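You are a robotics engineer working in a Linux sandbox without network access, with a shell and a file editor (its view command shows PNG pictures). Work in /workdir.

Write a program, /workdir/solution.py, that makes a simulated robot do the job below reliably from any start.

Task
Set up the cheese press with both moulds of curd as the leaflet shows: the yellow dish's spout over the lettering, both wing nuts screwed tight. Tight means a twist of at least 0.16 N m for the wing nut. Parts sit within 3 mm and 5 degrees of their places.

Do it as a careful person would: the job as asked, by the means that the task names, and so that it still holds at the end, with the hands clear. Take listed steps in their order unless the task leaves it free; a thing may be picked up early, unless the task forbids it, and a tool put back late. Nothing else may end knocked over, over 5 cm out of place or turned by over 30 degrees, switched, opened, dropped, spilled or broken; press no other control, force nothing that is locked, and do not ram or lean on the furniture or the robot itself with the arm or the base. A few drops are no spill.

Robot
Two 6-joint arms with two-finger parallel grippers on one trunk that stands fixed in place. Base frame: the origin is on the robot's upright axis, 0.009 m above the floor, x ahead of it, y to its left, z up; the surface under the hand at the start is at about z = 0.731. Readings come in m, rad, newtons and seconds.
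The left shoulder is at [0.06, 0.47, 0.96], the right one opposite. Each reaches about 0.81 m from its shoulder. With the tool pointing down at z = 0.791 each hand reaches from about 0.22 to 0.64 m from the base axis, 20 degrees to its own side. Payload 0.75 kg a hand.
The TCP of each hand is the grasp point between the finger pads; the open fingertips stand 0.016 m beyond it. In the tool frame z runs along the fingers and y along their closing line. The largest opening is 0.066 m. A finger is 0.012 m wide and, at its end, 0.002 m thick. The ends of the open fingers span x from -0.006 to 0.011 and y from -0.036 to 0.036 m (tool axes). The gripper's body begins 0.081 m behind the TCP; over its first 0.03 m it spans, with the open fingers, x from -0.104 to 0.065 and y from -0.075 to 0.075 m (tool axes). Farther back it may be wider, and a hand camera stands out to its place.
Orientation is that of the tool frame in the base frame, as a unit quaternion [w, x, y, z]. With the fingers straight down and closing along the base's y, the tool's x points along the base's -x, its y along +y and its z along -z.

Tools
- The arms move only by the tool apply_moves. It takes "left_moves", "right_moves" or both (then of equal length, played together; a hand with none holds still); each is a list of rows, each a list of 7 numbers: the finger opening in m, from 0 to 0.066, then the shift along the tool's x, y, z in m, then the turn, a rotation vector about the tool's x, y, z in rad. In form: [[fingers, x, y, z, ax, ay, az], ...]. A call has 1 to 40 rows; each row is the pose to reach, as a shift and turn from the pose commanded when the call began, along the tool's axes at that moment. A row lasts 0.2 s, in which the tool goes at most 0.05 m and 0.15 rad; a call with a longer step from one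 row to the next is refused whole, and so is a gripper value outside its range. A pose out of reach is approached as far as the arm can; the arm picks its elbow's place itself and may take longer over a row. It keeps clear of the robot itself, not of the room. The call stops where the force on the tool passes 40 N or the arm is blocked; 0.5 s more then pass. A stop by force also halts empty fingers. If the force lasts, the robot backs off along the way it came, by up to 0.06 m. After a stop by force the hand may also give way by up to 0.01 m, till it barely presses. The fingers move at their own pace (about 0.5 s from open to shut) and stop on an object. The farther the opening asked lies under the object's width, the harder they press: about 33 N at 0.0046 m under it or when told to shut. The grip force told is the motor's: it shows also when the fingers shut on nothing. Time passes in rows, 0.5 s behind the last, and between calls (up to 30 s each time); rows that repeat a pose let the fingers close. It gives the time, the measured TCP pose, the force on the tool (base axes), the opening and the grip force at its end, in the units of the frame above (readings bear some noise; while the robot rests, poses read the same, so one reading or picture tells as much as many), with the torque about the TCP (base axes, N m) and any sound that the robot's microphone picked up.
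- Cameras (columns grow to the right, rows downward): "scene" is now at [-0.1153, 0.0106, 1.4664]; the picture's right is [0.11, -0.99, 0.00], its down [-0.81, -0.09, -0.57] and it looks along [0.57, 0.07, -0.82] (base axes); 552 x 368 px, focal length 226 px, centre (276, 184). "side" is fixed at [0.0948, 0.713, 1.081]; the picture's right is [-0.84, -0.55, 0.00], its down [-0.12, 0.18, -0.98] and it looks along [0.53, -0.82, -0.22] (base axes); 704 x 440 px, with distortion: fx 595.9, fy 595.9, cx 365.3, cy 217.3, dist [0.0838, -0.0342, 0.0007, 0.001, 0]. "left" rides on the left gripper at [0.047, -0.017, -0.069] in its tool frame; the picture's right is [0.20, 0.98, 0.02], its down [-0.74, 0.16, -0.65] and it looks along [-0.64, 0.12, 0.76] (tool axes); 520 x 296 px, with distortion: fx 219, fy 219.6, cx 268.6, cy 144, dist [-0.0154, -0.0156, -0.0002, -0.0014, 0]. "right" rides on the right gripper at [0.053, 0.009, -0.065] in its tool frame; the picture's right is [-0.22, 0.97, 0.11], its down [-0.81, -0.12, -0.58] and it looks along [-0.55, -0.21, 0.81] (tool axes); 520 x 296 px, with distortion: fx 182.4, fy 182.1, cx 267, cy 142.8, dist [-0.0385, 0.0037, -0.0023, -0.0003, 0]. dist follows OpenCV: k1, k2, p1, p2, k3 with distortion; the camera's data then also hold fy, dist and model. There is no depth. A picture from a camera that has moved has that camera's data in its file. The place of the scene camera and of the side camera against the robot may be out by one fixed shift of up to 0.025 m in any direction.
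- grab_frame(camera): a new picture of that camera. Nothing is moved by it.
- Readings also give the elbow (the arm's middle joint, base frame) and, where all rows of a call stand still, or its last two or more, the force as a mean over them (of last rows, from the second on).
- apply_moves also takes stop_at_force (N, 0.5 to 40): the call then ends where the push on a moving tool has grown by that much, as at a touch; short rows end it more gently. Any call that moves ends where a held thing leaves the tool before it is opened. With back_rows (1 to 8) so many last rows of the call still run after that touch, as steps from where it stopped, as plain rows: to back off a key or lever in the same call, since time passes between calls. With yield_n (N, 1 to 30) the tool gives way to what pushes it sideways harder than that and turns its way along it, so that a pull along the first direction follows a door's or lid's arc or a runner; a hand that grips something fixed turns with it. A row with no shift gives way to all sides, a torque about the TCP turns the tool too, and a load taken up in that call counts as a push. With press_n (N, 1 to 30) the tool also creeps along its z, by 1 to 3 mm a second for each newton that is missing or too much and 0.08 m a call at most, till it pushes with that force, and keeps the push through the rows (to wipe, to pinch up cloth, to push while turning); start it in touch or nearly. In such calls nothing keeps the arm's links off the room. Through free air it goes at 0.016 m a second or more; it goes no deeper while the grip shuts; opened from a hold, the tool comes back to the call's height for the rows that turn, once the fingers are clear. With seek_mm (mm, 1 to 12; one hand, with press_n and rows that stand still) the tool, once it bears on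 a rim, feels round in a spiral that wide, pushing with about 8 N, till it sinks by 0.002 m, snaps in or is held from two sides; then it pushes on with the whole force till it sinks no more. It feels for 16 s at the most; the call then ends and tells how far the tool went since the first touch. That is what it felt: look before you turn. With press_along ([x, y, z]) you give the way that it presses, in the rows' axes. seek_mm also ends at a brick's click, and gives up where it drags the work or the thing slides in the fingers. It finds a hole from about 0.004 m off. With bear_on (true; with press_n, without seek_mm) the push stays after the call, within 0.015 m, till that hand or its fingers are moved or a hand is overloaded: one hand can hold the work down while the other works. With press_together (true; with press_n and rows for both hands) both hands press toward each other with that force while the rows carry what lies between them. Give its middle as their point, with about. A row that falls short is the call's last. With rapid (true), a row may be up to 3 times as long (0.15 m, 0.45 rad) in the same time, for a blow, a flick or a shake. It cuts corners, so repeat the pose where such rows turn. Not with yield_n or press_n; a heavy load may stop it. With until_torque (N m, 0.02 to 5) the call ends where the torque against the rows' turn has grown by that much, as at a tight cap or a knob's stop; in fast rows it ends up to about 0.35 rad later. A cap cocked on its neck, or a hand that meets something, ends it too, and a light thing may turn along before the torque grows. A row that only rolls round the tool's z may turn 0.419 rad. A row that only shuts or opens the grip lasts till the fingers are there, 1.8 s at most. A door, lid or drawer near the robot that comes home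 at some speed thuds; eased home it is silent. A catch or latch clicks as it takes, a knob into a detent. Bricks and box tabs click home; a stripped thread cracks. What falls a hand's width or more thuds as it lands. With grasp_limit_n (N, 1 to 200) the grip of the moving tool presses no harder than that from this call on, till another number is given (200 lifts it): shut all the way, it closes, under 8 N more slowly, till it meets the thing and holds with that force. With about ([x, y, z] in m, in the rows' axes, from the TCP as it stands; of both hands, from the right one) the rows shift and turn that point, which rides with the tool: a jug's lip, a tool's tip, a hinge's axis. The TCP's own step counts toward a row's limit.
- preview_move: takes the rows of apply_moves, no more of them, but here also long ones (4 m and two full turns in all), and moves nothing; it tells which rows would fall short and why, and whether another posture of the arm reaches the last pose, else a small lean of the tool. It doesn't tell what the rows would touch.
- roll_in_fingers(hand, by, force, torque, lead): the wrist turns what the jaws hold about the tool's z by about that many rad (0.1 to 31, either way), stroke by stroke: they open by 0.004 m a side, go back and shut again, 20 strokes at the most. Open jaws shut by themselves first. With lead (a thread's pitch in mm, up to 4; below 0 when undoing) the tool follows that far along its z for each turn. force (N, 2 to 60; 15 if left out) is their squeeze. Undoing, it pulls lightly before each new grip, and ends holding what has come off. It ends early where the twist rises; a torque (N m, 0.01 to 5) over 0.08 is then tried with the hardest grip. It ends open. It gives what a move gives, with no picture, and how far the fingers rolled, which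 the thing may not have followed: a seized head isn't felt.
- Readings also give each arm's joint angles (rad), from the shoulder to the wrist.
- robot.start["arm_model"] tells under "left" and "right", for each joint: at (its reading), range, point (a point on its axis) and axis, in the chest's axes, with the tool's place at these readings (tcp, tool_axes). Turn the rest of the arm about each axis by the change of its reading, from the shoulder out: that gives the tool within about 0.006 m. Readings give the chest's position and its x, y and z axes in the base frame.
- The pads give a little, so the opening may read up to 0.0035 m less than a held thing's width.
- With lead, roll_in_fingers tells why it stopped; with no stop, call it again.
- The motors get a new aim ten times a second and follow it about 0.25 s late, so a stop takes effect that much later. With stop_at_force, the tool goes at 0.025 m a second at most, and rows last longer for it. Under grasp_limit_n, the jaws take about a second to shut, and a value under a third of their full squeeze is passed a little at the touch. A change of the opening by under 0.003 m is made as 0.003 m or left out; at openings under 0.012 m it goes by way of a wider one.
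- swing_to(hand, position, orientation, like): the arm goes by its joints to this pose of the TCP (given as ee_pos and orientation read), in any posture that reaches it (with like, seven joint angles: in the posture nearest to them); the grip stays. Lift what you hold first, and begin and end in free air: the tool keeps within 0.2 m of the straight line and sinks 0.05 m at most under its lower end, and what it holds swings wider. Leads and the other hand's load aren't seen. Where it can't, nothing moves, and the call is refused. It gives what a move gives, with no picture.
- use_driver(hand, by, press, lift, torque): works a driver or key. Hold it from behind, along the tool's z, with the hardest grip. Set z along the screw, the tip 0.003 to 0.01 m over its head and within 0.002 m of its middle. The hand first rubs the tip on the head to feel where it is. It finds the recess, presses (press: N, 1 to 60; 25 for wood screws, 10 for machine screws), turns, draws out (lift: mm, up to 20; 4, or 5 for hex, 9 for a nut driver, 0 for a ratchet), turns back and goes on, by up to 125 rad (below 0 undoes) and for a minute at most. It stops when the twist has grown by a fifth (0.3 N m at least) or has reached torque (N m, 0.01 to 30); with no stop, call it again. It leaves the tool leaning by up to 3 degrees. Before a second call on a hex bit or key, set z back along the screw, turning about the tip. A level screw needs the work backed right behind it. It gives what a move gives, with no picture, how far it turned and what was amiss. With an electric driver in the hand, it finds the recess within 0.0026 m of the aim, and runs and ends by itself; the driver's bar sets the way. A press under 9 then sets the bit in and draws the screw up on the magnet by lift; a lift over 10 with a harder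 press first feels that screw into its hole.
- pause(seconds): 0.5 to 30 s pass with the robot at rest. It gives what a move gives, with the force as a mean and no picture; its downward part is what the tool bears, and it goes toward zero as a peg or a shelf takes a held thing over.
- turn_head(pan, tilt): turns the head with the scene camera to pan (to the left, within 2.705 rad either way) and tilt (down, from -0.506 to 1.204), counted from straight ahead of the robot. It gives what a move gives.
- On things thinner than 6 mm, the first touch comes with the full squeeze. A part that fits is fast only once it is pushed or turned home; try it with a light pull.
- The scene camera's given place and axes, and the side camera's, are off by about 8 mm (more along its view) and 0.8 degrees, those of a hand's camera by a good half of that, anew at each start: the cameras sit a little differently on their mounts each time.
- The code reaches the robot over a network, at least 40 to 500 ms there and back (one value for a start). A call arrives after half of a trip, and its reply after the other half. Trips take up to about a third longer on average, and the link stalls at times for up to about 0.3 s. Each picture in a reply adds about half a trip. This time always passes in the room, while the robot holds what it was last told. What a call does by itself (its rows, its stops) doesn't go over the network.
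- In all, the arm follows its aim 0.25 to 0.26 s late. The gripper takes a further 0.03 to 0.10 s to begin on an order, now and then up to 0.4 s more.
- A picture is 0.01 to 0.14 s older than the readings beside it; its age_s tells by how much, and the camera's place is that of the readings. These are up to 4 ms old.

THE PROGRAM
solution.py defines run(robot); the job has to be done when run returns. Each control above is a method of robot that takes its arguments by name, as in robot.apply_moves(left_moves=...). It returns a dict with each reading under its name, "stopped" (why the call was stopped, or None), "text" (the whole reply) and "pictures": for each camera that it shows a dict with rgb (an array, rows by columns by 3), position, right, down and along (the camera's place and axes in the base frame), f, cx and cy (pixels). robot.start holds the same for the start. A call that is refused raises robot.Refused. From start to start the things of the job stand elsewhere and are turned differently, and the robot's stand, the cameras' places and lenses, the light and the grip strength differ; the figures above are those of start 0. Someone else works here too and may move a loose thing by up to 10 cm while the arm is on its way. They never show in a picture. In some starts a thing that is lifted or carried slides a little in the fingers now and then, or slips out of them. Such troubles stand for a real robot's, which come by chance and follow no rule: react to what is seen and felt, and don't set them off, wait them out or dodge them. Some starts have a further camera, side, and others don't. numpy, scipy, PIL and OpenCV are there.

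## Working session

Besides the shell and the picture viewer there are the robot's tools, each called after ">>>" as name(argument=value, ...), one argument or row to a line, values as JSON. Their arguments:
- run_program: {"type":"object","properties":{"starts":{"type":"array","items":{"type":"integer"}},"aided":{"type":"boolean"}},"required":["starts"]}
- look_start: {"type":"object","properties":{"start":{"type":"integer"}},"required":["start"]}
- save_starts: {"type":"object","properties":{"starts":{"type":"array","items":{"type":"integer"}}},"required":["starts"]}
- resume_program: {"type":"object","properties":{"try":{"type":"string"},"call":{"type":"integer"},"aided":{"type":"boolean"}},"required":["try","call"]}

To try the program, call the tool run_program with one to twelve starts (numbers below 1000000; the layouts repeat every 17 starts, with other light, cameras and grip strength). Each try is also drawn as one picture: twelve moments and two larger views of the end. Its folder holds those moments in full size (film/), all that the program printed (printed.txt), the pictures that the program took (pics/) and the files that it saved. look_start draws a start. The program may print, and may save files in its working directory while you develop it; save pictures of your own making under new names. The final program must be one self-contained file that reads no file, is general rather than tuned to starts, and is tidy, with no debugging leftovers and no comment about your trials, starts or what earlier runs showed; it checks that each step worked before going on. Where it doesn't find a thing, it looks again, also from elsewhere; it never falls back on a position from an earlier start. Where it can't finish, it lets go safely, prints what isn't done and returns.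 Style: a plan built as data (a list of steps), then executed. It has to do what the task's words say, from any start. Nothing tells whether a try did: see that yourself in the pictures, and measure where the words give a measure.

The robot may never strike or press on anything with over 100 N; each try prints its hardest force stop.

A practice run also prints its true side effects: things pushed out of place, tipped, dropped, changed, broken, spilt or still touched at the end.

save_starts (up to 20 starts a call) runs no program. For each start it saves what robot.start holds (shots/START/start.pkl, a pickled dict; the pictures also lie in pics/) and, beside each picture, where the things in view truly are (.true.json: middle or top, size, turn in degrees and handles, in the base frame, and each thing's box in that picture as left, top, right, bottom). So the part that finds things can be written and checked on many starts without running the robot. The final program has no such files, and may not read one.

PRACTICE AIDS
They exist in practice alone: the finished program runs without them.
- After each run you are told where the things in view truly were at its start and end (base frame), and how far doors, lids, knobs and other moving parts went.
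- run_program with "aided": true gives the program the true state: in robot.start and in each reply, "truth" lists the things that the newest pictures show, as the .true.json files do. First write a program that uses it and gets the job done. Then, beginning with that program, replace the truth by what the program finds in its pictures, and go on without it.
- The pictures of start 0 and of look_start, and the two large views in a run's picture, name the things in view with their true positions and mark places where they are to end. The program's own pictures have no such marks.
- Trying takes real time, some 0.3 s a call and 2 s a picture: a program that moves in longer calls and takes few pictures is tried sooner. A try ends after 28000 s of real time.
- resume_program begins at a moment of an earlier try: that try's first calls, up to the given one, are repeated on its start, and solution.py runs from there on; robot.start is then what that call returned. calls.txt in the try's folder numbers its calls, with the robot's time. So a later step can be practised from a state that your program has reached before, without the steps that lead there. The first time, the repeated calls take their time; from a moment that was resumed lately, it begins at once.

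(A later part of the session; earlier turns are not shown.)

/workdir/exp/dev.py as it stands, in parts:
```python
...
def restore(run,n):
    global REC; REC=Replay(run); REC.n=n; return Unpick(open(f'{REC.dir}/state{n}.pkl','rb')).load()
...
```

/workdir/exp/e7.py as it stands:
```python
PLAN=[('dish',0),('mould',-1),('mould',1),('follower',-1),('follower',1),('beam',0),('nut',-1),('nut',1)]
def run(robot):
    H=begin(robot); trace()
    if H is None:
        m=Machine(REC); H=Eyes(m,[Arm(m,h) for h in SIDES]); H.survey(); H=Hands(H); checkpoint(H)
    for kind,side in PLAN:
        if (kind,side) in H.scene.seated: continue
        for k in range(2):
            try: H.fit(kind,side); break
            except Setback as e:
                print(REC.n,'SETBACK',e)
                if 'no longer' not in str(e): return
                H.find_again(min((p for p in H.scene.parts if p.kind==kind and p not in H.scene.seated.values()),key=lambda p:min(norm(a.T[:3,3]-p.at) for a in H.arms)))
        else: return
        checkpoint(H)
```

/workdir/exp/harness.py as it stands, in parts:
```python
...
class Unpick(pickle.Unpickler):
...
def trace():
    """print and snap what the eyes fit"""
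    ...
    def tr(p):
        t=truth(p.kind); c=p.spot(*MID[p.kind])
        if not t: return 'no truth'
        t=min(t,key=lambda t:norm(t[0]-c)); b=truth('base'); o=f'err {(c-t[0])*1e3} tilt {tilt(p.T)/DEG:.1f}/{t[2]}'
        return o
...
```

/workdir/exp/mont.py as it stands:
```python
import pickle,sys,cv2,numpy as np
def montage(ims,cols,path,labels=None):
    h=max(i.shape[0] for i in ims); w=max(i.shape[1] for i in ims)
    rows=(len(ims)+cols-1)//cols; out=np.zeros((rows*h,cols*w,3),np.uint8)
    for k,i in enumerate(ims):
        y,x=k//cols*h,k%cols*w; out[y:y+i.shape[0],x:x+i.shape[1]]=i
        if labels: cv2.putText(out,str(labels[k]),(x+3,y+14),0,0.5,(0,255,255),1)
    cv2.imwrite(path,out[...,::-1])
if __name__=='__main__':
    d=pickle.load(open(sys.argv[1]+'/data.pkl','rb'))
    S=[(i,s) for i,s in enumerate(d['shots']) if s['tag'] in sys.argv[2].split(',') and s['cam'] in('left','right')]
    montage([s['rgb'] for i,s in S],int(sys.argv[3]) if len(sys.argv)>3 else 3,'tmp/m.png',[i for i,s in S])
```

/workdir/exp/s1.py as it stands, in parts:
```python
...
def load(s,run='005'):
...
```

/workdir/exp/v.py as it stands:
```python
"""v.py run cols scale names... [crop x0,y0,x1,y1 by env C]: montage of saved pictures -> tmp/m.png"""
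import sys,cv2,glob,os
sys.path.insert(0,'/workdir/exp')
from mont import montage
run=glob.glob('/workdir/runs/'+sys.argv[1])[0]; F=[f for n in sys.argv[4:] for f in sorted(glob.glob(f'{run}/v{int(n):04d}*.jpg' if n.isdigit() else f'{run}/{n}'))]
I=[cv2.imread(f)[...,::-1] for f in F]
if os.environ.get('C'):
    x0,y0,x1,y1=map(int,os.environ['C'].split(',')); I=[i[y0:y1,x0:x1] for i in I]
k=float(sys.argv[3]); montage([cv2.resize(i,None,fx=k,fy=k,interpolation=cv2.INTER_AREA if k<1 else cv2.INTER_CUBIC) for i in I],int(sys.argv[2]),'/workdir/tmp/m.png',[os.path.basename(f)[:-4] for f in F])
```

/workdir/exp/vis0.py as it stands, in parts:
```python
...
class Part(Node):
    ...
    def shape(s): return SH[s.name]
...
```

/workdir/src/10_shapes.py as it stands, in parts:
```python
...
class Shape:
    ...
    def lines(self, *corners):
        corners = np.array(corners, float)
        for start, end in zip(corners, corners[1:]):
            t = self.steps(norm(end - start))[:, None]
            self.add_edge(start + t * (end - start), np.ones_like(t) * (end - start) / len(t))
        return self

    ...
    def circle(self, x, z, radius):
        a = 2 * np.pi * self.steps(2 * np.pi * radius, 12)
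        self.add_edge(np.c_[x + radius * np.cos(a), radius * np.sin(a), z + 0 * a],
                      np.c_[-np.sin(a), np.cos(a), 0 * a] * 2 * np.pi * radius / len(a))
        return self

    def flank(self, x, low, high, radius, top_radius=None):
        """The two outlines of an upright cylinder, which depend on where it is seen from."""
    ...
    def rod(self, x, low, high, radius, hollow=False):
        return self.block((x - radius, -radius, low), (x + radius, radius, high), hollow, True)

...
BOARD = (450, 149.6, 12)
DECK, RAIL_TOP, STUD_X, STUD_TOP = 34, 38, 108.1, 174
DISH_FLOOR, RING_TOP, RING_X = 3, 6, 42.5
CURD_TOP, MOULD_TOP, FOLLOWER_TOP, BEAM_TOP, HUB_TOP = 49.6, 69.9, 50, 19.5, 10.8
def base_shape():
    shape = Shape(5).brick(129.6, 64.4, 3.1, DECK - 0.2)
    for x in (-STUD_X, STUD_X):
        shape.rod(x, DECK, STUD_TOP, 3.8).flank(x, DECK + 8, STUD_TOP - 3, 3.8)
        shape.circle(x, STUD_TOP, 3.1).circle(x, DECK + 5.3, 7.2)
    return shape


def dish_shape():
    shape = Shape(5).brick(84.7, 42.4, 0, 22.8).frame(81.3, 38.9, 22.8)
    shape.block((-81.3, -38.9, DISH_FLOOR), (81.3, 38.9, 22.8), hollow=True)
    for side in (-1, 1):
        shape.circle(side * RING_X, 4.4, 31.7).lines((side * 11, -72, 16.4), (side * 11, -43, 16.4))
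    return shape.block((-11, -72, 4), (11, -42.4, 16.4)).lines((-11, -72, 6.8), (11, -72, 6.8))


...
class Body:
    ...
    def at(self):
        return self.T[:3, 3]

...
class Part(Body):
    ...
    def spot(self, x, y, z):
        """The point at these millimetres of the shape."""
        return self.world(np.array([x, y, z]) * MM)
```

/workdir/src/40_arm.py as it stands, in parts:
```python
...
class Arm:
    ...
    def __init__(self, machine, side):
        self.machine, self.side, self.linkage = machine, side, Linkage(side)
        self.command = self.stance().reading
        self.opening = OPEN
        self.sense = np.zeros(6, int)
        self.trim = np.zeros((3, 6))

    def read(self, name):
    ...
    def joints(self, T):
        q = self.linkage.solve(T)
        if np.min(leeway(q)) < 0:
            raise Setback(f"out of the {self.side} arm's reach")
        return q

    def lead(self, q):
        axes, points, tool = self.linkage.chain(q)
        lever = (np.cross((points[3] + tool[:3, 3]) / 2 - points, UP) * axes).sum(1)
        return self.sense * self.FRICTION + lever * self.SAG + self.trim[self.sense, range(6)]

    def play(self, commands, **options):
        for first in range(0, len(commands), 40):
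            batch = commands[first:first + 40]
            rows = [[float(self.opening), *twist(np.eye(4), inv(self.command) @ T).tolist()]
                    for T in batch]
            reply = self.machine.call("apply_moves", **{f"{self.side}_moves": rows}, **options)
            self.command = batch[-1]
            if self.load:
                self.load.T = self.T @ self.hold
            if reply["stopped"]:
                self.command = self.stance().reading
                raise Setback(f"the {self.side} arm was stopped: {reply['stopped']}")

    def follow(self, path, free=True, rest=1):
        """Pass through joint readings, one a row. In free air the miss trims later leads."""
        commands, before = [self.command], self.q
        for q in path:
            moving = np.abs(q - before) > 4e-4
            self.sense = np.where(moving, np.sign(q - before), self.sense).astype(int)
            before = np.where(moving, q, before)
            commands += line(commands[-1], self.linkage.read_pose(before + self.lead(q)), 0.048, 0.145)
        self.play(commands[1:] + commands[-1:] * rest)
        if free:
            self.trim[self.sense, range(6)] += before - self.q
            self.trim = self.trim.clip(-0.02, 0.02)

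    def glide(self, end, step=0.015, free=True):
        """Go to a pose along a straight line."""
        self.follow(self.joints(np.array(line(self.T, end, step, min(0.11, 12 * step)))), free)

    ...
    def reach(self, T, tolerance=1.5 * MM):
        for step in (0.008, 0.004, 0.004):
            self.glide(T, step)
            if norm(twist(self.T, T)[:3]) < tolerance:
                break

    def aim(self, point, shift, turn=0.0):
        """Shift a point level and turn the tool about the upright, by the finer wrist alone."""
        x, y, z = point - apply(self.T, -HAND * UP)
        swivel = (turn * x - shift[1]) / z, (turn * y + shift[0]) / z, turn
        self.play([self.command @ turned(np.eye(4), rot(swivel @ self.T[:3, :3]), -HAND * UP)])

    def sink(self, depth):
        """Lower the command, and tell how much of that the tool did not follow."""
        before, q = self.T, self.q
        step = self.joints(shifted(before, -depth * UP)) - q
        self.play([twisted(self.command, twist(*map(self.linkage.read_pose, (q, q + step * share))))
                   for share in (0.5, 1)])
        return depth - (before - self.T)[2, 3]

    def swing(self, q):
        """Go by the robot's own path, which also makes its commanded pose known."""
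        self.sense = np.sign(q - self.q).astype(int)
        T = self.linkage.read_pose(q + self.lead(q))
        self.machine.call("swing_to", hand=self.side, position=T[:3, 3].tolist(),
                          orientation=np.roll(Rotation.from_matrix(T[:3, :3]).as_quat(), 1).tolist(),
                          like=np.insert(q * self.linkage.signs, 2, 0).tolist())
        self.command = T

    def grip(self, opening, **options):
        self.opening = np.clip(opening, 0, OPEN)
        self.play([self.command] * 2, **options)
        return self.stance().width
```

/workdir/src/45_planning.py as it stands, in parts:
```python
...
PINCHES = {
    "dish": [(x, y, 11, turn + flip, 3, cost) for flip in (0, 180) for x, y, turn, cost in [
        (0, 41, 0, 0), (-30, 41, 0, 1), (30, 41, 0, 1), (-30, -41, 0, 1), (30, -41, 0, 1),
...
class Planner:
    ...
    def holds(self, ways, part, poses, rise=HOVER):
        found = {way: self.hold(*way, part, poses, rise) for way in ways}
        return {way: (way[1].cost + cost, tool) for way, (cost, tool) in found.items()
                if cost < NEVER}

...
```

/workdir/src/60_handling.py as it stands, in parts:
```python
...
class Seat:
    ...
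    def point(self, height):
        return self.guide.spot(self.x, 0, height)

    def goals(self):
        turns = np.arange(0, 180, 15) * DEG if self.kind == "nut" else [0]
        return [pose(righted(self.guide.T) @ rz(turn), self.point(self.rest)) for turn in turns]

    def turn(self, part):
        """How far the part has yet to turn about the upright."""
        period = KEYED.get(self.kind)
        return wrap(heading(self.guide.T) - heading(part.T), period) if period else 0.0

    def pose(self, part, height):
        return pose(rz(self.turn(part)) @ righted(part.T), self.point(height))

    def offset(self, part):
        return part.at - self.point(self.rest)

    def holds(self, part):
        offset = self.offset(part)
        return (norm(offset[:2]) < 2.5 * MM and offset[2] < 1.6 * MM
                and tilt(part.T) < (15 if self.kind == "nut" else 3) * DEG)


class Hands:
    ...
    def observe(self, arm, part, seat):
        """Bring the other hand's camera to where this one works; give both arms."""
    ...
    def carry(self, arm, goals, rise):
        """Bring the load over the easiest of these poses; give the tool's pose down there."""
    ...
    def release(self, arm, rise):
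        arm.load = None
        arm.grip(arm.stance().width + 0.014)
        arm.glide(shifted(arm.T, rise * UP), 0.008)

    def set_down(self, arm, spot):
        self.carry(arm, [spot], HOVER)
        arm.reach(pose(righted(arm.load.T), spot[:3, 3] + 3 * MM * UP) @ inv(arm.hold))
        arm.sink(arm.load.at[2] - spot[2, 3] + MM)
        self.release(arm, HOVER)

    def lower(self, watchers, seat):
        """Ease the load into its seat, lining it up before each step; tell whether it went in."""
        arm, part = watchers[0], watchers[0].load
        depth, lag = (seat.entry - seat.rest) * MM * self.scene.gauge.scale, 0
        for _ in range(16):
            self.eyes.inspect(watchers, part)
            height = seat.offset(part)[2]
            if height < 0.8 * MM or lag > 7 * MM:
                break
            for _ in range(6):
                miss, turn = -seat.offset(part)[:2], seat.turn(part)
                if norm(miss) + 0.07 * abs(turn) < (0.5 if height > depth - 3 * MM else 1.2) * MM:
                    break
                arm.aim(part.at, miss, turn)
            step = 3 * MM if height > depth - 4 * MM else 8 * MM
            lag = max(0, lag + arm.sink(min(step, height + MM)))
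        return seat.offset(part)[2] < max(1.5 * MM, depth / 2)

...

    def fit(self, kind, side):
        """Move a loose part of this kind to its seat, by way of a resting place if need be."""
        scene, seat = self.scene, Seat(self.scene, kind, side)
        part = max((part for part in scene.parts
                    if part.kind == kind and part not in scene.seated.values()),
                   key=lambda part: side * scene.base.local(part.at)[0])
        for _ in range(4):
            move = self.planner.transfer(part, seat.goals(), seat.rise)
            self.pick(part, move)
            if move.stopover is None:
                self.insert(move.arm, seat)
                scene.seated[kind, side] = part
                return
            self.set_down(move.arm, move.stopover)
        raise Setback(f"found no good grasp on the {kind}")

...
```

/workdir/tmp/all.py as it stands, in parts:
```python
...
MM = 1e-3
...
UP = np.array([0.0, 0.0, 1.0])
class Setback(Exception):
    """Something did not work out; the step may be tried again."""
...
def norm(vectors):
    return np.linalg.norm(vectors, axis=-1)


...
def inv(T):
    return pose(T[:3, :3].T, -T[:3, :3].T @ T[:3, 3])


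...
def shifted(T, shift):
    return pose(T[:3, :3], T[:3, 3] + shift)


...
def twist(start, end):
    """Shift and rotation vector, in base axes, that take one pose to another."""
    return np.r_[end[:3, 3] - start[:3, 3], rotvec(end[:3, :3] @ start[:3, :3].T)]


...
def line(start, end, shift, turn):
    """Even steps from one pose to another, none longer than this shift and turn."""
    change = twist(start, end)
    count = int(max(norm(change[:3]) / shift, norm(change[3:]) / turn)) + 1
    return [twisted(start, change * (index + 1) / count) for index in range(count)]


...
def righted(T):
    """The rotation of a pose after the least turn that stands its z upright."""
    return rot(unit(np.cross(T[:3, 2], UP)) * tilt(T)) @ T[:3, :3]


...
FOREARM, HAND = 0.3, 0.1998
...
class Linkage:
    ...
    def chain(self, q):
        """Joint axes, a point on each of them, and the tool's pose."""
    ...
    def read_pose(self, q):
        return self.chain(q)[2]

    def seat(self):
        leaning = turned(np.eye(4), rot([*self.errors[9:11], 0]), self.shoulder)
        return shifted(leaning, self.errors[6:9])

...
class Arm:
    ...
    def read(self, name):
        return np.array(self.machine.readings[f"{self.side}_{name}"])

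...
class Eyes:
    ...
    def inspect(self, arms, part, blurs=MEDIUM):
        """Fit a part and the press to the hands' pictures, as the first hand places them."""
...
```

```bash
cd /workdir && for s in 10 9; do echo == $s; cut -c1-130 runs/017_start$s/trace.txt | sed 's/  */ /g; s/inspect //' | head -38; done
```

```text
== 10
56 == transfer dish left pad [ 0. 39.7 10.7] lean 22 cant 0 cost 4.2 
59 locate dish 0.85 err [2.9 3.4 0.9] tilt 0.3/0 w 15.8 
62 locate dish 0.83 err [2.9 3.3 0.5] tilt 0.4/0 w 15.8 
67 locate dish 0.83 err [2.8 2.6 0.5] tilt 1.4/1 w 3.2 ('pad', array([-0.6, 40.7, 9.5]))
69 locate dish 0.78 err [2.6 2.7 1.3] tilt 0.4/0 w 3.2 ('pad', array([-0.7, 40.7, 9.5]))
75 dish 0.8 [ 0.8 -0.3 56.7] -0.4 err [3.1 2.8 1.3] tilt 0.3/0 | base err [3.5 2.2 0.1]
78 dish 0.78 [ 0.2 0.4 41.5] 0.2 err [2.9 2.3 0.7] tilt 0.2/0 | base err [3.7 2.2 0.1]
86 dish 0.77 [ 0.4 0.6 36.4] -0.2 err [3.1 3.4 1.1] tilt 0.3/0 | base err [3.6 2.3 0.6]
95 dish 0.77 [ 0.1 -0.4 36.8] 0.1 err [3.2 3.1 1.1] tilt 0.3/1 | base err [3.7 1.9 0.1]
98 dish 0.77 [ 0.2 0.1 36.6] 0.0 err [3.7 3.1 1.3] tilt 0.3/1 | base err [3.8 2. 0.5]
101 dish 0.78 [-1.1 -1.1 38.3] -0.2 err [2.9 2.6 0.6] tilt 0.6/1 | base err [3. 2.4 0. ]
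104 dish 0.79 [-0.9 -0.5 42.9] -0.2 err [2.6 2.4 0.8] tilt 0.2/0 | base err [ 3.4 2.4 -0.2]
113 dish 0.8 [ 1.2 1.1 43.5] 0.1 err [3.5 2.7 0.9] tilt 1.0/1 | base err [3.5 2.4 0.5]
117 dish 0.79 [-0.2 -0.6 40.1] 0.1 err [2.8 2.8 1.4] tilt 0.7/1 | base err [3.4 2.4 0.2]
126 dish 0.78 [ 1.7 1.1 42.1] 0.5 err [3.6 2.9 1.6] tilt 0.9/1 | base err [3.5 2. 0.5]
129 dish 0.78 [ 1. -1. 53.6] 0.0 err [2.4 2.7 0.7] tilt 1.0/1 | base err [ 3.3 2.4 -0.7]
134 dish 0.79 [ 2.1 -1.9 41.6] 0.4 err [2.7 3. 0.9] tilt 0.1/0 | base err [3.4 2.1 0.3]
143 dish 0.79 [ 0.4 0.8 36.5] -0.2 err [3.1 2.2 0.8] tilt 1.0/0 | base err [3.6 2.3 0.4]
152 dish 0.77 [-0.4 0.4 36. ] 0.1 err [3.7 2.9 1.6] tilt 0.6/0 | base err [3.6 2.3 0.5]
159 dish 0.77 [ 0.2 0.3 36.1] 0.0 err [3.5 2.4 1.7] tilt 0.6/0 | base err [3.4 2.3 0.5]
== 9
56 == transfer dish left pad [ 29.2 -39.9 10.7] lean 33 cant 5 cost 7.7 
59 locate dish 0.87 err [ 0.1 -0.1 1.1] tilt 6.3/7 w 16.3 
63 locate dish 0.82 err [0.1 0.5 1.2] tilt 6.5/7 w 16.3 
67 locate dish 0.76 err [ 0. -0.7 0.2] tilt 5.6/5 w 3.4 ('pad', array([ 29.5, -41.7, 12. ]))
69 locate dish 0.75 err [ 3.6 -3.1 -1.3] tilt 0.7/1 w 3.4 ('pad', array([ 26.9, -46.1, 13.8]))
74 dish 0.76 [-4. -5.6 50.4] -1.4 err [-1.5 0.5 1.8] tilt 2.6/1 | base err [-1. 0.6 1.1]
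77 dish 0.79 [ 0.8 0.2 40.7] 0.2 err [-1. -1.2 0.2] tilt 1.4/2 | base err [-0.7 -0.4 0.8]
86 dish 0.77 [ 0.3 -0.2 38.4] -0.2 err [-0.8 -0.5 0.5] tilt 1.2/2 | base err [-1. -0.3 0.4]
92 dish 0.77 [-0.1 0.1 37.3] 0.3 err [-1.4 -1.1 0.4] tilt 1.2/2 | base err [-1. -0.1 0.4]
99 dish 0.76 [-0. 0.4 36.5] -0.0 err [-1. -0.7 0.7] tilt 1.7/2 | base err [-0.8 -0.7 0.6]
102 dish 0.77 [-1. 0.1 37.5] 0.3 err [-0.8 -1.1 -0.3] tilt 1.4/2 | base err [-1.2 -2. 0.5]
106 dish 0.8 [ 1.8 -0.5 41.9] -0.0 err [-0. -1.7 0.4] tilt 0.6/1 | base err [-0.4 -1.2 0.4]
115 dish 0.79 [-0.4 -0.8 39.5] -0.1 err [-0.4 -1.3 0.1] tilt 0.7/0 | base err [-0.5 -1.8 0.4]
121 dish 0.78 [ 0.5 -0.1 36.4] 0.1 err [-0.9 -0.5 0.4] tilt 0.9/0 | base err [-0.8 -0.4 0.7]
128 dish 0.76 [-0.5 0.1 35.1] 0.2 err [-0.7 -0.8 0. ] tilt 0.7/0 | base err [-0.7 -0.4 0.6]
132 dish 0.81 [-0.6 1.2 35.3] -0.1 err [-0.8 -2.4 0.6] tilt 0.5/0 | base err [-1.5 -2.1 0.2]
132 == transfer mould left pad [ 0. 0. 51.5] lean 38 cant -0 cost 3.7 
136 locate mould 0.79 err [-0.7 -1.3 0.1] tilt 0.1/0 w 65.9 
140 locate mould 0.78 err [-0.3 -1.6 0. ] tilt 0.1/0 w 65.9 
146 locate mould 0.8 err [ 0.2 -1.5 0.2] tilt 1.5/1 w 55.7 ('pad', array([-0.6, -0.8, 51.1]))
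149 locate mould 0.81 err [-0.9 -0.7 0.3] tilt 0.1/1 w 55.7 ('pad', array([-0.4, -0.7, 50.9]))
154 mould 0.78 [-44.7 0.1 52.7] 40.0 err [-0.8 -1.3 0.8] tilt 0.3/1 | base err [-1.2 -1.4 0.1]
159 mould 0.8 [-41.3 0.2 47.1] 40.0 err [-0.5 -1. 1.1] tilt 0.3/1 | base err [-1.1 -1.2 -0.1]
168 mould 0.8 [-43.6 1. 48.8] 39.8 err [-1. -1.2 0.7] tilt 0.4/1 | base err [-1.2 -1.3 -0.1]
172 mould 0.8 [-42.1 1. 48.5] 40.1 err [-0.9 -1.4 0.5] tilt 0.4/1 | base err [-1.3 -1.4 -0. ]
181 mould 0.8 [-41.4 1.8 46.6] 39.8 err [-0.2 -0.4 0.6] tilt 0.6/2 | base err [-1.1 -1. -0.2]
184 mould 0.78 [-40.5 0.6 54.1] 39.5 err [-1.1 -0.6 0.9] tilt 0.5/1 | base err [-1.2 -1.2 -0.1]
189 mould 0.78 [-44.5 -0.6 42.3] 39.6 err [-1.6 -0.4 0.1] tilt 0.2/1 | base err [-1.4 -1.4 -0.4]
198 mould 0.78 [-42.3 -0. 42.7] 40.2 err [-0.9 -0.9 1. ] tilt 0.6/1 | base err [-1.3 -1.4 -0. ]
205 mould 0.79 [-42.6 0.6 41.7] 39.9 err [-1.3 -0.8 0.8] tilt 0.3/1 | base err [-1.2 -1.3 -0.2]
208 mould 0.79 [-42. 0.9 41.8] 39.9 err [-0.8 -1.2 0.6] tilt 0.5/1 | base err [-1. -1.3 -0.5]
211 mould 0.78 [-40.6 2.5 58.6] 40.4 err [-0.4 -0.9 0.4] tilt 1.0/2 | base err [-1.1 -1. -0.1]
215 mould 0.8 [-43.6 0.4 45.3] 40.3 err [-1.4 -1.2 0.2] tilt 0.3/1 | base err [-1.3 -1.5 -0.3]
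224 mould 0.78 [-42.3 1.3 41.7] 40.0 err [-0.7 -1.1 0.8] tilt 0.3/1 | base err [-1.2 -1.2 -0.1]
231 mould 0.78 [-43. 0.8 41.5] 39.8 err [-1.2 -0.6 0.7] tilt 0.3/0 | base err [-1.1 -1.2 -0.1]
234 mould 0.78 [-43. 0.7 41.5] 39.8 err [-1.2 -0.6 0.7] tilt 0.3/0 | base err [-1.2 -1.2 -0.1]
```

```bash
cd /workdir && sed -n 79,82p runs/017_start10/calls.txt | cut -c1-250; cat > exp/t1.py <<'E'
from dev import *
H=restore(sys.argv[1],56); R=H.eyes.machine.robot; a=[a for a in H.arms if a.side==sys.argv[2]][0]; T0=None
for n in range(int(sys.argv[3]),int(sys.argv[4])):
    if R.tape[n]['pictures']: continue
    a.machine.readings.update(R.tape[n]); T=a.T; q=a.q
    if T0 is None: T0,q0=T,q
    print(n,(twist(T0,T)*1e3).round(1),((q-q0)*1e3).round(1),a.read('force'),a.read('moment'))
E
cd exp; python t1.py 017_start10 left 76 127
```

```text
79 132.4 s apply_moves
80 133.2 s apply_moves
81 134.1 s apply_moves
82 134.9 s apply_moves
76 [0. 0. 0. 0. 0. 0.] [0. 0. 0. 0. 0. 0.] [0.  0.1 2.3] [ 0.21  0.09 -0.13]
79 [ 0.3 -0.  -0.1 -2.8 -0.2 -0.1] [ 0.9 -0.1  1.1 -3.  -2.3  2.6] [ 5.4 -3.3  3.7] [ 0.08  0.07 -0.12]
80 [-1.   0.8 -2.3  0.9  3.9 -3.8] [ 0.8  0.8  6.  -3.5 -1.4  6.4] [-7.   5.1 -0.8] [-0.19 -0.26  0.06]
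81 [-0.9  0.9 -2.6  1.   4.  -3.9] [ 1.1  1.4  5.8 -3.5 -1.6  6.8] [ 2.  -2.  -0.5] [ 0.21  0.1  -0.1 ]
82 [-0.8  0.9 -2.7  1.   4.  -3.9] [ 1.2  2.   4.9 -3.5 -1.3  6.8] [-12.2   9.   -0.3] [-0.09 -0.25  0.06]
83 [-0.3  0.2 -4.9 -5.9  0.   0.8] [  1.4   1.7  14.9  -8.8 -18.5   9.2] [ 9.1 -5.9  0.9] [ 0.44  0.1  -0.11]
84 [ 0.2 -0.1 -4.8 -8.4 -1.2 -4.9] [  2.4   3.9  10.8 -11.9 -16.9  16.7] [ 8.2 -4.7  3.7] [ 0.34  0.05 -0.18]
87 [  0.2  -0.1  -4.7 -10.2   0.3  -3.5] [  3.1   3.7  11.4 -14.3 -17.2  16.7] [-6.7  4.   1.3] [ 0.16 -0.34 -0.01]
88 [-0.3  0.3 -4.4 -6.6  6.3  4.2] [  2.6   4.    8.8 -11.4 -11.    4.8] [-10.3   7.    0.3] [-0.24 -0.21  0.07]
89 [-0.3  0.3 -4.4 -6.2  6.   2.7] [  2.5   4.4   7.9 -11.2 -10.1   6.1] [-5.3  3.6  0.1] [-0.19 -0.13  0.04]
90 [-0.5 -0.  -4.3 -7.3  2.5 -8.1] [  2.5   4.4   8.  -13.1 -10.2  18.2] [-4.   2.1 -0.4] [ 0.06 -0.28  0.05]
91 [-0.5  0.2 -4.8 -5.8  1.2 -7.9] [  2.2   4.5   9.2 -11.1 -11.8  17.8] [ 8.  -5.2  1. ] [-0.12  0.14 -0.12]
92 [-0.5  0.2 -4.8 -7.8  4.4  1.6] [  2.5   3.   12.6 -12.8 -15.    9.4] [-1.9  1.3  2.4] [-0.1  -0.06 -0.08]
93 [-0.5  0.1 -4.8 -7.9  4.9  4.3] [  2.2   2.8  13.1 -12.4 -15.8   6.3] [-14.   10.6   3. ] [-0.24 -0.21  0.03]
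96 [-0.1 -0.1 -4.8 -8.9  3.   3. ] [  2.4   3.1  12.5 -12.8 -17.1   8.4] [-1.7  2.2  5.9] [ 0.29  0.22 -0.13]
99 [-2.8  2.3 -3.2  7.5 12.2 -1.2] [ 0.8 -1.3 11.6 -1.4  4.6  1.1] [  5.2  -4.8 -10.8] [-0.35 -0.33  0.13]
102 [-2.1  2.3  1.2  2.2  6.5  1.4] [  1.6 -12.8  20.4  -2.6  -0.9   1.1] [ 18.5 -14.5  -5.9] [ 0.15  0.1  -0.12]
105 [-1.3  2.3  1.9  0.5  6.7 11.5] [  1.9 -13.8  20.7  -1.9  -3.9  -8.5] [ 18.5 -12.8  -6.1] [ 0.16  0.12 -0.09]
106 [-0.6  1.8  2.1 -3.2  1.3  6.5] [  2.4 -14.5  22.4  -4.1  -9.4  -0.3] [ 18.5 -13.9  -6.6] [ 0.2   0.08 -0.13]
107 [ -1.9   0.2   2.5 -13.8   4.2   3.2] [  2.2 -17.3  29.  -17.4 -15.    8.6] [11.8 -9.5 -7. ] [-0.03 -0.35  0.07]
108 [-0.5  2.6  1.5 -1.9  2.7  6.2] [  3.5 -14.   23.   -4.2  -8.2   0.9] [14.4 -9.  -7.5] [-0.09 -0.11  0.04]
109 [-2.5  3.2  1.3  0.3 10.8  2. ] [  3.6 -15.3  25.6  -7.5  -0.4   3.8] [ 3.1 -3.3 -7.2] [-0.01 -0.37  0.06]
110 [ -0.8   1.2   2.2 -11.9   3.1   4.6] [  4.1 -15.6  26.3 -14.9 -13.8   8. ] [ 18.8 -13.7  -5.6] [ 0.18  0.04 -0.11]
111 [ -0.5   0.9   2.  -14.8   0.5   6.5] [  4.  -17.4  31.3 -16.4 -21.1   8.8] [ 17.1 -13.2  -4.8] [ 0.23  0.06 -0.14]
114 [ -1.8   1.7  -0.2 -11.    5.5   8.3] [  3.6 -17.4  37.9 -16.  -22.1   6.7] [ 18.6 -12.4  -7. ] [ 0.    0.01 -0.01]
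115 [ -2.1   2.1  -1.6 -10.8   5.8   9.2] [  3.8 -17.7  43.1 -16.7 -26.6   7.7] [ 17.5 -12.5  -5.4] [ 0.1   0.15 -0.15]
118 [ -2.1   2.1  -1.6 -10.8   5.8   9.2] [  3.8 -17.7  43.1 -16.7 -26.6   7.7] [ 14.1 -10.2  -5.8] [ 0.07  0.04 -0.08]
119 [ -2.3   1.7  -1.6 -12.4   5.8   2.3] [  4.1 -15.8  39.9 -19.8 -23.9  15.4] [ 8.7 -6.6 -5.7] [ 0.12 -0.07 -0.02]
120 [-1.8  2.4 -1.8 -7.6  2.3  5.6] [  3.3 -17.2  42.4 -12.4 -26.5   9.8] [ 6.  -3.6 -5.6] [ 0.   -0.01  0.01]
121 [-1.8  2.3 -1.8 -7.6  2.3  5.6] [  3.2 -16.9  41.8 -12.3 -26.3   9.6] [ 0.5 -0.3 -4.4] [ 0.18  0.   -0.12]
122 [-1.8  2.3 -1.8 -7.6  2.3  5.6] [  3.2 -16.9  41.8 -12.3 -26.3   9.6] [-0.6 -0.7 -5.5] [ 0.2  -0.03 -0.13]
123 [ -1.1   1.    0.1 -12.2   2.1  14.6] [  2.3 -17.5  37.4 -13.4 -27.2  -0.5] [-3.6  2.9 -4.8] [ 0.08  0.09 -0.06]
124 [ -0.5   0.6   0.6 -16.5   0.8  16.3] [  3.2 -17.9  37.6 -16.7 -30.5   0.7] [-1.2  1.7 -3.2] [ 0.14  0.12 -0.1 ]
```

```bash
cd /workdir && python exp/v.py 017_start9 2 0.75 234; cp tmp/m.png tmp/m0.png; cd exp; python g2.py 016_start10 dish 60 'v.d<.2' ; python - <<'E'
import cv2,numpy as np
a,b=[cv2.imread(f'/workdir/tmp/{n}.png') for n in('m0','m')]; b=cv2.resize(b[60:300,:760],None,fx=2,fy=2,interpolation=cv2.INTER_CUBIC); cv2.imwrite('/workdir/tmp/m.png',np.vstack([a[:,:1520],b]))
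E
```

```text
(no output)
```

View /workdir/tmp/m.png

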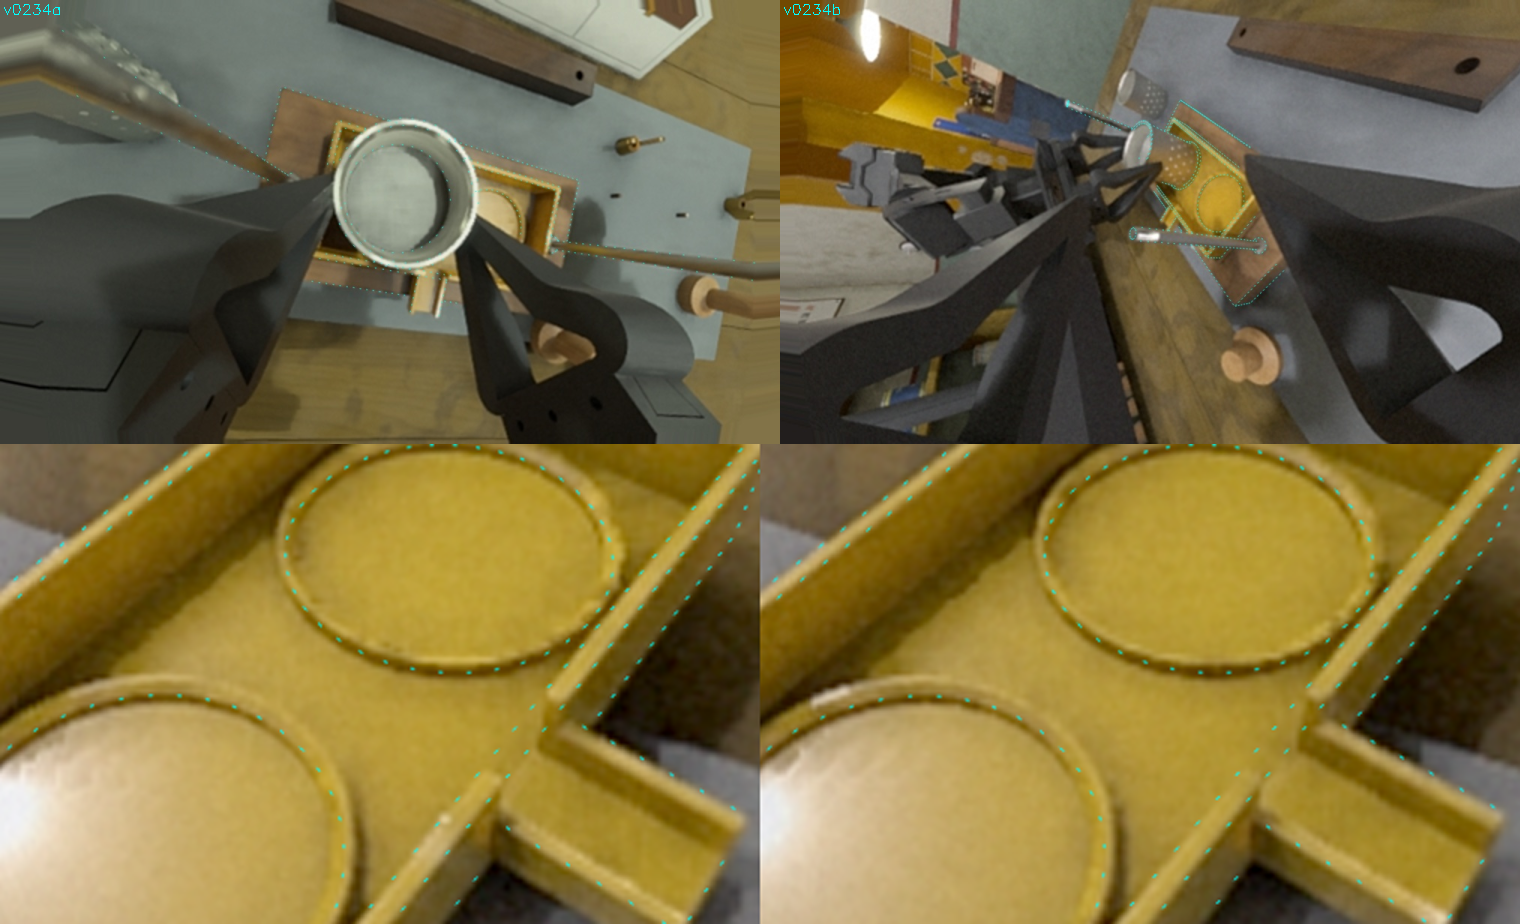

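```bash
cd /workdir && python - <<'E'
p='/workdir/src/10_shapes.py'; s=open(p).read()
s=s.replace("= 34, 38, 108.1, 174","= 35, 38.5, 108.1, 174").replace("= 3, 6, 42.5","= 6, 9, 42.5").replace("3.1, DECK - 0.2)","3.1, 33.8)").replace("shape.rod(x, DECK, STUD_TOP, 3.8).flank(x, DECK + 8,","shape.rod(x, 33.8, STUD_TOP, 3.8).flank(x, 42,").replace("DECK + 5.3","39.3")
s=s.replace('''        shape.circle(side * RING_X, 4.4, 31.7).lines((side * 11, -72, 16.4), (side * 11, -43, 16.4))
''','''        for radius, hollow in ((33.2, False), (30.2, True)):
            shape.rod(side * RING_X, DISH_FLOOR, RING_TOP, radius, hollow)
            shape.circle(side * RING_X, DISH_FLOOR, radius)
        shape.lines((side * 11, -72, 16.4), (side * 11, -43, 16.4))
''')
open(p,'w').write(s)
p='/workdir/src/45_planning.py'; s=open(p).read()
s=s.replace('"dish": [(x, y, 11,','"dish": [(x, y, 14,').replace("41, 0, ","40.6, 0, ").replace("83.5","83")
open(p,'w').write(s)

p='/workdir/src/40_arm.py'; s=open(p).read()
s=s.replace('''        self.sense = np.zeros(6, int)
        self.trim = np.zeros((3, 6))
''','''        self.friction, self.trim = self.FRICTION, np.zeros(6)
''')
a=s.index("    def lead("); b=s.index("    def play(")
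s=s[:a]+'''    def led(self, q, sense):
        """The pose to command for joints that are to arrive from these directions."""
        axes, points, tool = self.linkage.chain(q)
        lever = (np.cross((points[3] + tool[:3, 3]) / 2 - points, UP) * axes).sum(1)
        aim = q + sense * self.friction + lever * self.SAG + self.trim
        return self.linkage.read_pose(aim)

'''+s[b:]
a=s.index("    def follow("); b=s.index("    def glide(")
s=s[:a]+'''    def follow(self, path, free=True):
        """Pass through joint readings, one a row. In free air the miss trims later leads."""
        commands, sense = [self.command], 0
        for before, q in zip([self.q, *path], path):
            sense = np.clip(sense + (q - before) / 1.2e-3, -1, 1)
            commands += line(commands[-1], self.led(q, sense), 0.048, 0.145)
        self.play(commands[1:] + commands[-1:])
        if free:
            miss = 0.35 * (path[-1] - self.q)
            self.trim = np.clip(self.trim + miss, -0.02, 0.02)
            self.friction = np.clip(self.friction + miss * sense, 0, 2 * self.FRICTION)

'''+s[b:]
a=s.index("    def aim("); b=s.index("    def swing(")
s=s[:a]+'''    def feel_down(self, end, step, sway=0.0):
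        """Sink straight onto a pose while the wrist sways the tool about, to find a way in."""
        over = shifted(end, (self.T[2, 3] - end[2, 3]) * UP)
        path = self.joints(np.array(line(over, end, step, 1)))
        rows = np.arange(len(path))[::-1, None]
        path[:, 3:] += sway / HAND * np.sin(rows * (1.15, 0.8, 0.5)) * np.minimum(rows / 4, 1)
        self.follow(path, free=False)

'''+s[b:]
s=s.replace('''        self.sense = np.sign(q - self.q).astype(int)
        T = self.linkage.read_pose(q + self.lead(q))
''','''        T = self.led(q, np.sign(q - self.q))
''')
s=s.replace("self.play([self.command] * 2, **options)","self.play([self.led(self.q, 0)] * 2, **options)")
open(p,'w').write(s)

p='/workdir/src/60_handling.py'; s=open(p).read()
a=s.index("    def lower("); b=s.index("    def fit(")
s=s[:a]+'''    def enter(self, watchers, seat, sway):
        """Line the load up over its seat and ease it in; tell whether it has entered."""
        arm, part = watchers[0], watchers[0].load
        for _ in range(3):
            arm.reach(seat.pose(part, seat.entry + 5) @ inv(arm.hold), 2 * MM)
            self.eyes.inspect(watchers, part)
            if norm(seat.offset(part)[:2]) + 0.1 * abs(seat.turn(part)) < 2.5 * MM:
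                break
        arm.feel_down(seat.pose(part, seat.entry - 8) @ inv(arm.hold), 0.5 * MM, sway)
        self.eyes.inspect(watchers, part)
        return part.at[2] < seat.point(seat.entry - 1.5)[2]

    def insert(self, arm, seat):
        part = arm.load
        self.carry(arm, seat.goals(), seat.rise)
        arm.glide(seat.pose(part, seat.entry + 14) @ inv(arm.hold), 0.008)
        watchers = self.observe(arm, part, seat)
        for sway in np.array([1, 1.5, 2.2, 3]) * MM:
            self.eyes.inspect(watchers, part)
            if self.enter(watchers, seat, sway):
                break
            arm.glide(shifted(arm.T, 0.012 * UP), 0.004)
        else:
            raise Setback(f"the {part.kind} does not go in")
        if seat.entry - seat.rest > 8:
            arm.feel_down(seat.pose(part, seat.rest - 3) @ inv(arm.hold), 1.5 * MM, 0.5 * MM)
            self.eyes.inspect(watchers, part)
        self.release(arm, seat.rise)
        if self.eyes.inspect(watchers, part) < 0.3 or not seat.holds(part):
            raise Setback(f"the {part.kind} does not sit right")

'''+s[b:]
s=s.replace('''        arm.reach(pose(righted(arm.load.T), spot[:3, 3] + 3 * MM * UP) @ inv(arm.hold))
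        arm.sink(arm.load.at[2] - spot[2, 3] + MM)
''','''        arm.feel_down(pose(righted(arm.load.T), spot[:3, 3] - 2 * MM * UP) @ inv(arm.hold), 3 * MM)
''')
s=s.replace("offset[2] < 1.6 * MM","offset[2] < 2 * MM")
open(p,'w').write(s)
E
cat > exp/tr.sh <<'E'
#!/bin/bash
# tr.sh RUN [from] [to]: compact trace
awk -v a=${2:-0} -v b=${3:-99999} '$1>=a && $1<=b' /workdir/runs/$1/trace.txt | sed "s/  */ /g; s/\[ /[/g; s/inspect //; s/('pad', array(/pad/; s/))//; s/ | base err/ b/" | cut -c1-${W:-120}
E
chmod +x exp/tr.sh; python build.py exp/harness.py exp/e7.py
```

```text
1731 lines
```

>>> run_program(
  starts=[0,9,10,13],
  aided=true,
)

```text
start 0: the program ran to its end; ended at 651 s after 355 calls; force stops 0; side effects: none; picture: runs/018_start0/film.png
truly, at the start (base frame, m): whey dish middle [0.437, 0.109, 0.752], turned -144.0 degrees; filled curd mould middle [0.558, -0.497, 0.776], turned -4.0 degrees; wooden follower middle [0.721, 0.275, 0.767], turned 86.0 degrees; filled curd mould middle [0.621, 0.184, 0.776], turned 15.0 degrees; wooden follower middle [0.47, -0.366, 0.767], turned -145.0 degrees; press beam middle [0.696, -0.257, 0.752], turned 104.0 degrees; wing nut middle [0.58, -0.372, 0.754], turned 117.0 degrees; wing nut middle [0.632, -0.436, 0.754], turned -148.0 degrees; cheese press base middle [0.559, -0.155, 0.827], turned -90.0 degrees; press parts board middle [0.598, -0.156, 0.741], turned -90.0 degrees
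truly, at the end (base frame, m): whey dish middle [0.545, -0.155, 0.788], turned -90.0 degrees; filled curd mould middle [0.559, -0.194, 0.815], turned 18.0 degrees; wooden follower middle [0.56, -0.115, 0.854], turned 31.0 degrees; filled curd mould middle [0.559, -0.115, 0.815], turned -88.0 degrees; wooden follower middle [0.559, -0.194, 0.854], turned 95.0 degrees; press beam middle [0.56, -0.155, 0.887], turned 90.0 degrees; wing nut middle [0.559, -0.051, 0.918], turned 60.0 degrees; wing nut middle [0.558, -0.26, 0.918], turned -120.0 degrees; cheese press base middle [0.559, -0.155, 0.827], turned -90.0 degrees; press parts board middle [0.598, -0.156, 0.741], turned -90.0 degrees; leaflet middle [0.87, -0.21, 0.864], turned -88.0 degrees
checkpoint 56
checkpoint 110
checkpoint 158
checkpoint 185
checkpoint 232
checkpoint 262
checkpoint 291
checkpoint 321
checkpoint 355

start 9: the program ran to its end; ended at 357 s after 226 calls; force stops 0; side effects: the hand isn't clear of press follower; picture: runs/018_start9/film.png
truly, at the start (base frame, m): whey dish middle [0.345, 0.186, 0.753], turned -127.0 degrees; filled curd mould middle [0.516, 0.172, 0.779], turned 75.0 degrees; wooden follower middle [0.416, -0.23, 0.769], turned 20.0 degrees; filled curd mould middle [0.651, 0.194, 0.779], turned 6.0 degrees; wooden follower middle [0.501, -0.429, 0.769], turned -30.0 degrees; press beam middle [0.66, -0.064, 0.754], turned 96.0 degrees; wing nut middle [0.639, -0.267, 0.756], turned -67.0 degrees; wing nut middle [0.629, -0.463, 0.756], turned 153.0 degrees; cheese press base middle [0.497, -0.062, 0.829], turned -86.0 degrees; press parts board middle [0.536, -0.059, 0.743], turned -86.0 degrees; oak tile frame middle [0.355, -0.072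, 0.651], turned -86.0 degrees; tile parts board middle [0.392, -0.07, 0.641], turned -86.0 degrees
truly, at the end (base frame, m): whey dish middle [0.484, -0.065, 0.79], turned -85.0 degrees; filled curd mould middle [0.503, -0.106, 0.818], turned -11.0 degrees; wooden follower middle [0.495, -0.023, 0.857], turned 116.0 degrees; filled curd mould middle [0.496, -0.023, 0.818], turned 60.0 degrees; wooden follower middle [0.501, -0.429, 0.769], turned -30.0 degrees; press beam middle [0.66, -0.064, 0.754], turned 96.0 degrees; wing nut middle [0.64, -0.267, 0.756], turned -67.0 degrees; wing nut middle [0.629, -0.463, 0.756], turned 153.0 degrees; cheese press base middle [0.498, -0.064, 0.829], turned -85.0 degrees; press parts board middle [0.536, -0.059, 0.743], turned -86.0 degrees; leaflet middle [0.814, -0.061, 0.866], turned -86.0 degrees
checkpoint 56
checkpoint 122
checkpoint 152
checkpoint 193
226 SETBACK the follower does not sit right

start 10: the program ran to its end; ended at 309 s after 185 calls; force stops 0; side effects: the hand isn't clear of press follower; picture: runs/018_start10/film.png
truly, at the start (base frame, m): whey dish middle [0.367, 0.296, 0.764], turned 174.0 degrees; filled curd mould middle [0.419, -0.165, 0.787], turned -148.0 degrees; wooden follower middle [0.596, 0.297, 0.777], turned -22.0 degrees; filled curd mould middle [0.4, -0.318, 0.783], turned 5.0 degrees; wooden follower middle [0.605, 0.425, 0.777], turned -121.0 degrees; press beam middle [0.608, 0.055, 0.763], turned 113.0 degrees; wing nut middle [0.637, -0.128, 0.764], turned -27.0 degrees; wing nut middle [0.583, -0.352, 0.764], turned -126.0 degrees; cheese press base middle [0.484, 0.029, 0.837], turned -83.0 degrees; press parts board middle [0.523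, 0.033, 0.751], turned -83.0 degrees
truly, at the end (base frame, m): whey dish middle [0.47, 0.027, 0.798], turned -84.0 degrees; filled curd mould middle [0.481, 0.069, 0.826], turned 151.0 degrees; wooden follower middle [0.597, 0.297, 0.777], turned -22.0 degrees; filled curd mould middle [0.489, -0.012, 0.826], turned 176.0 degrees; wooden follower middle [0.481, 0.068, 0.864], turned -103.0 degrees; press beam middle [0.608, 0.055, 0.763], turned 113.0 degrees; wing nut middle [0.637, -0.128, 0.764], turned -27.0 degrees; wing nut middle [0.584, -0.352, 0.764], turned -126.0 degrees; cheese press base middle [0.484, 0.029, 0.837], turned -83.0 degrees; press parts board middle [0.523, 0.033, 0.751], turned -83.0 degrees; leaflet middle [0.791, 0.029, 0.874], turned -83.0 degrees
checkpoint 56
checkpoint 89
checkpoint 125
checkpoint 153
185 SETBACK the follower does not sit right

start 13: the program ran to its end; ended at 331 s after 179 calls; force stops 0; side effects: none; picture: runs/018_start13/film.png
truly, at the start (base frame, m): whey dish middle [0.388, 0.114, 0.764], turned -149.0 degrees; filled curd mould middle [0.441, -0.329, 0.789], turned -147.0 degrees; wooden follower middle [0.651, 0.1, 0.779], turned -21.0 degrees; filled curd mould middle [0.5, -0.495, 0.789], turned 154.0 degrees; wooden follower middle [0.555, 0.127, 0.779], turned 46.0 degrees; press beam middle [0.619, -0.122, 0.764], turned 90.0 degrees; wing nut middle [0.533, -0.321, 0.766], turned 23.0 degrees; wing nut middle [0.597, -0.509, 0.766], turned -63.0 degrees; cheese press base middle [0.507, -0.134, 0.841], turned -92.0 degrees; press parts board middle [0.547, -0.136, 0.752], turned -92.0 degrees; oak tile frame middle [0.362, -0.128, 0.661], turned -92.0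 degrees; tile parts board middle [0.402, -0.129, 0.651], turned -92.0 degrees
truly, at the end (base frame, m): whey dish middle [0.492, -0.133, 0.801], turned -92.0 degrees; filled curd mould middle [0.509, -0.092, 0.829], turned 146.0 degrees; wooden follower middle [0.651, 0.1, 0.779], turned -21.0 degrees; filled curd mould middle [0.506, -0.175, 0.829], turned 141.0 degrees; wooden follower middle [0.509, -0.092, 0.868], turned -36.0 degrees; press beam middle [0.619, -0.122, 0.764], turned 90.0 degrees; wing nut middle [0.533, -0.321, 0.766], turned 23.0 degrees; wing nut middle [0.597, -0.509, 0.766], turned -63.0 degrees; cheese press base middle [0.507, -0.134, 0.841], turned -92.0 degrees; press parts board middle [0.547, -0.136, 0.752], turned -92.0 degrees; leaflet middle [0.811, -0.137, 0.875], turned -92.0 degrees
checkpoint 56
checkpoint 88
checkpoint 119
checkpoint 147
179 SETBACK the follower does not sit right
```

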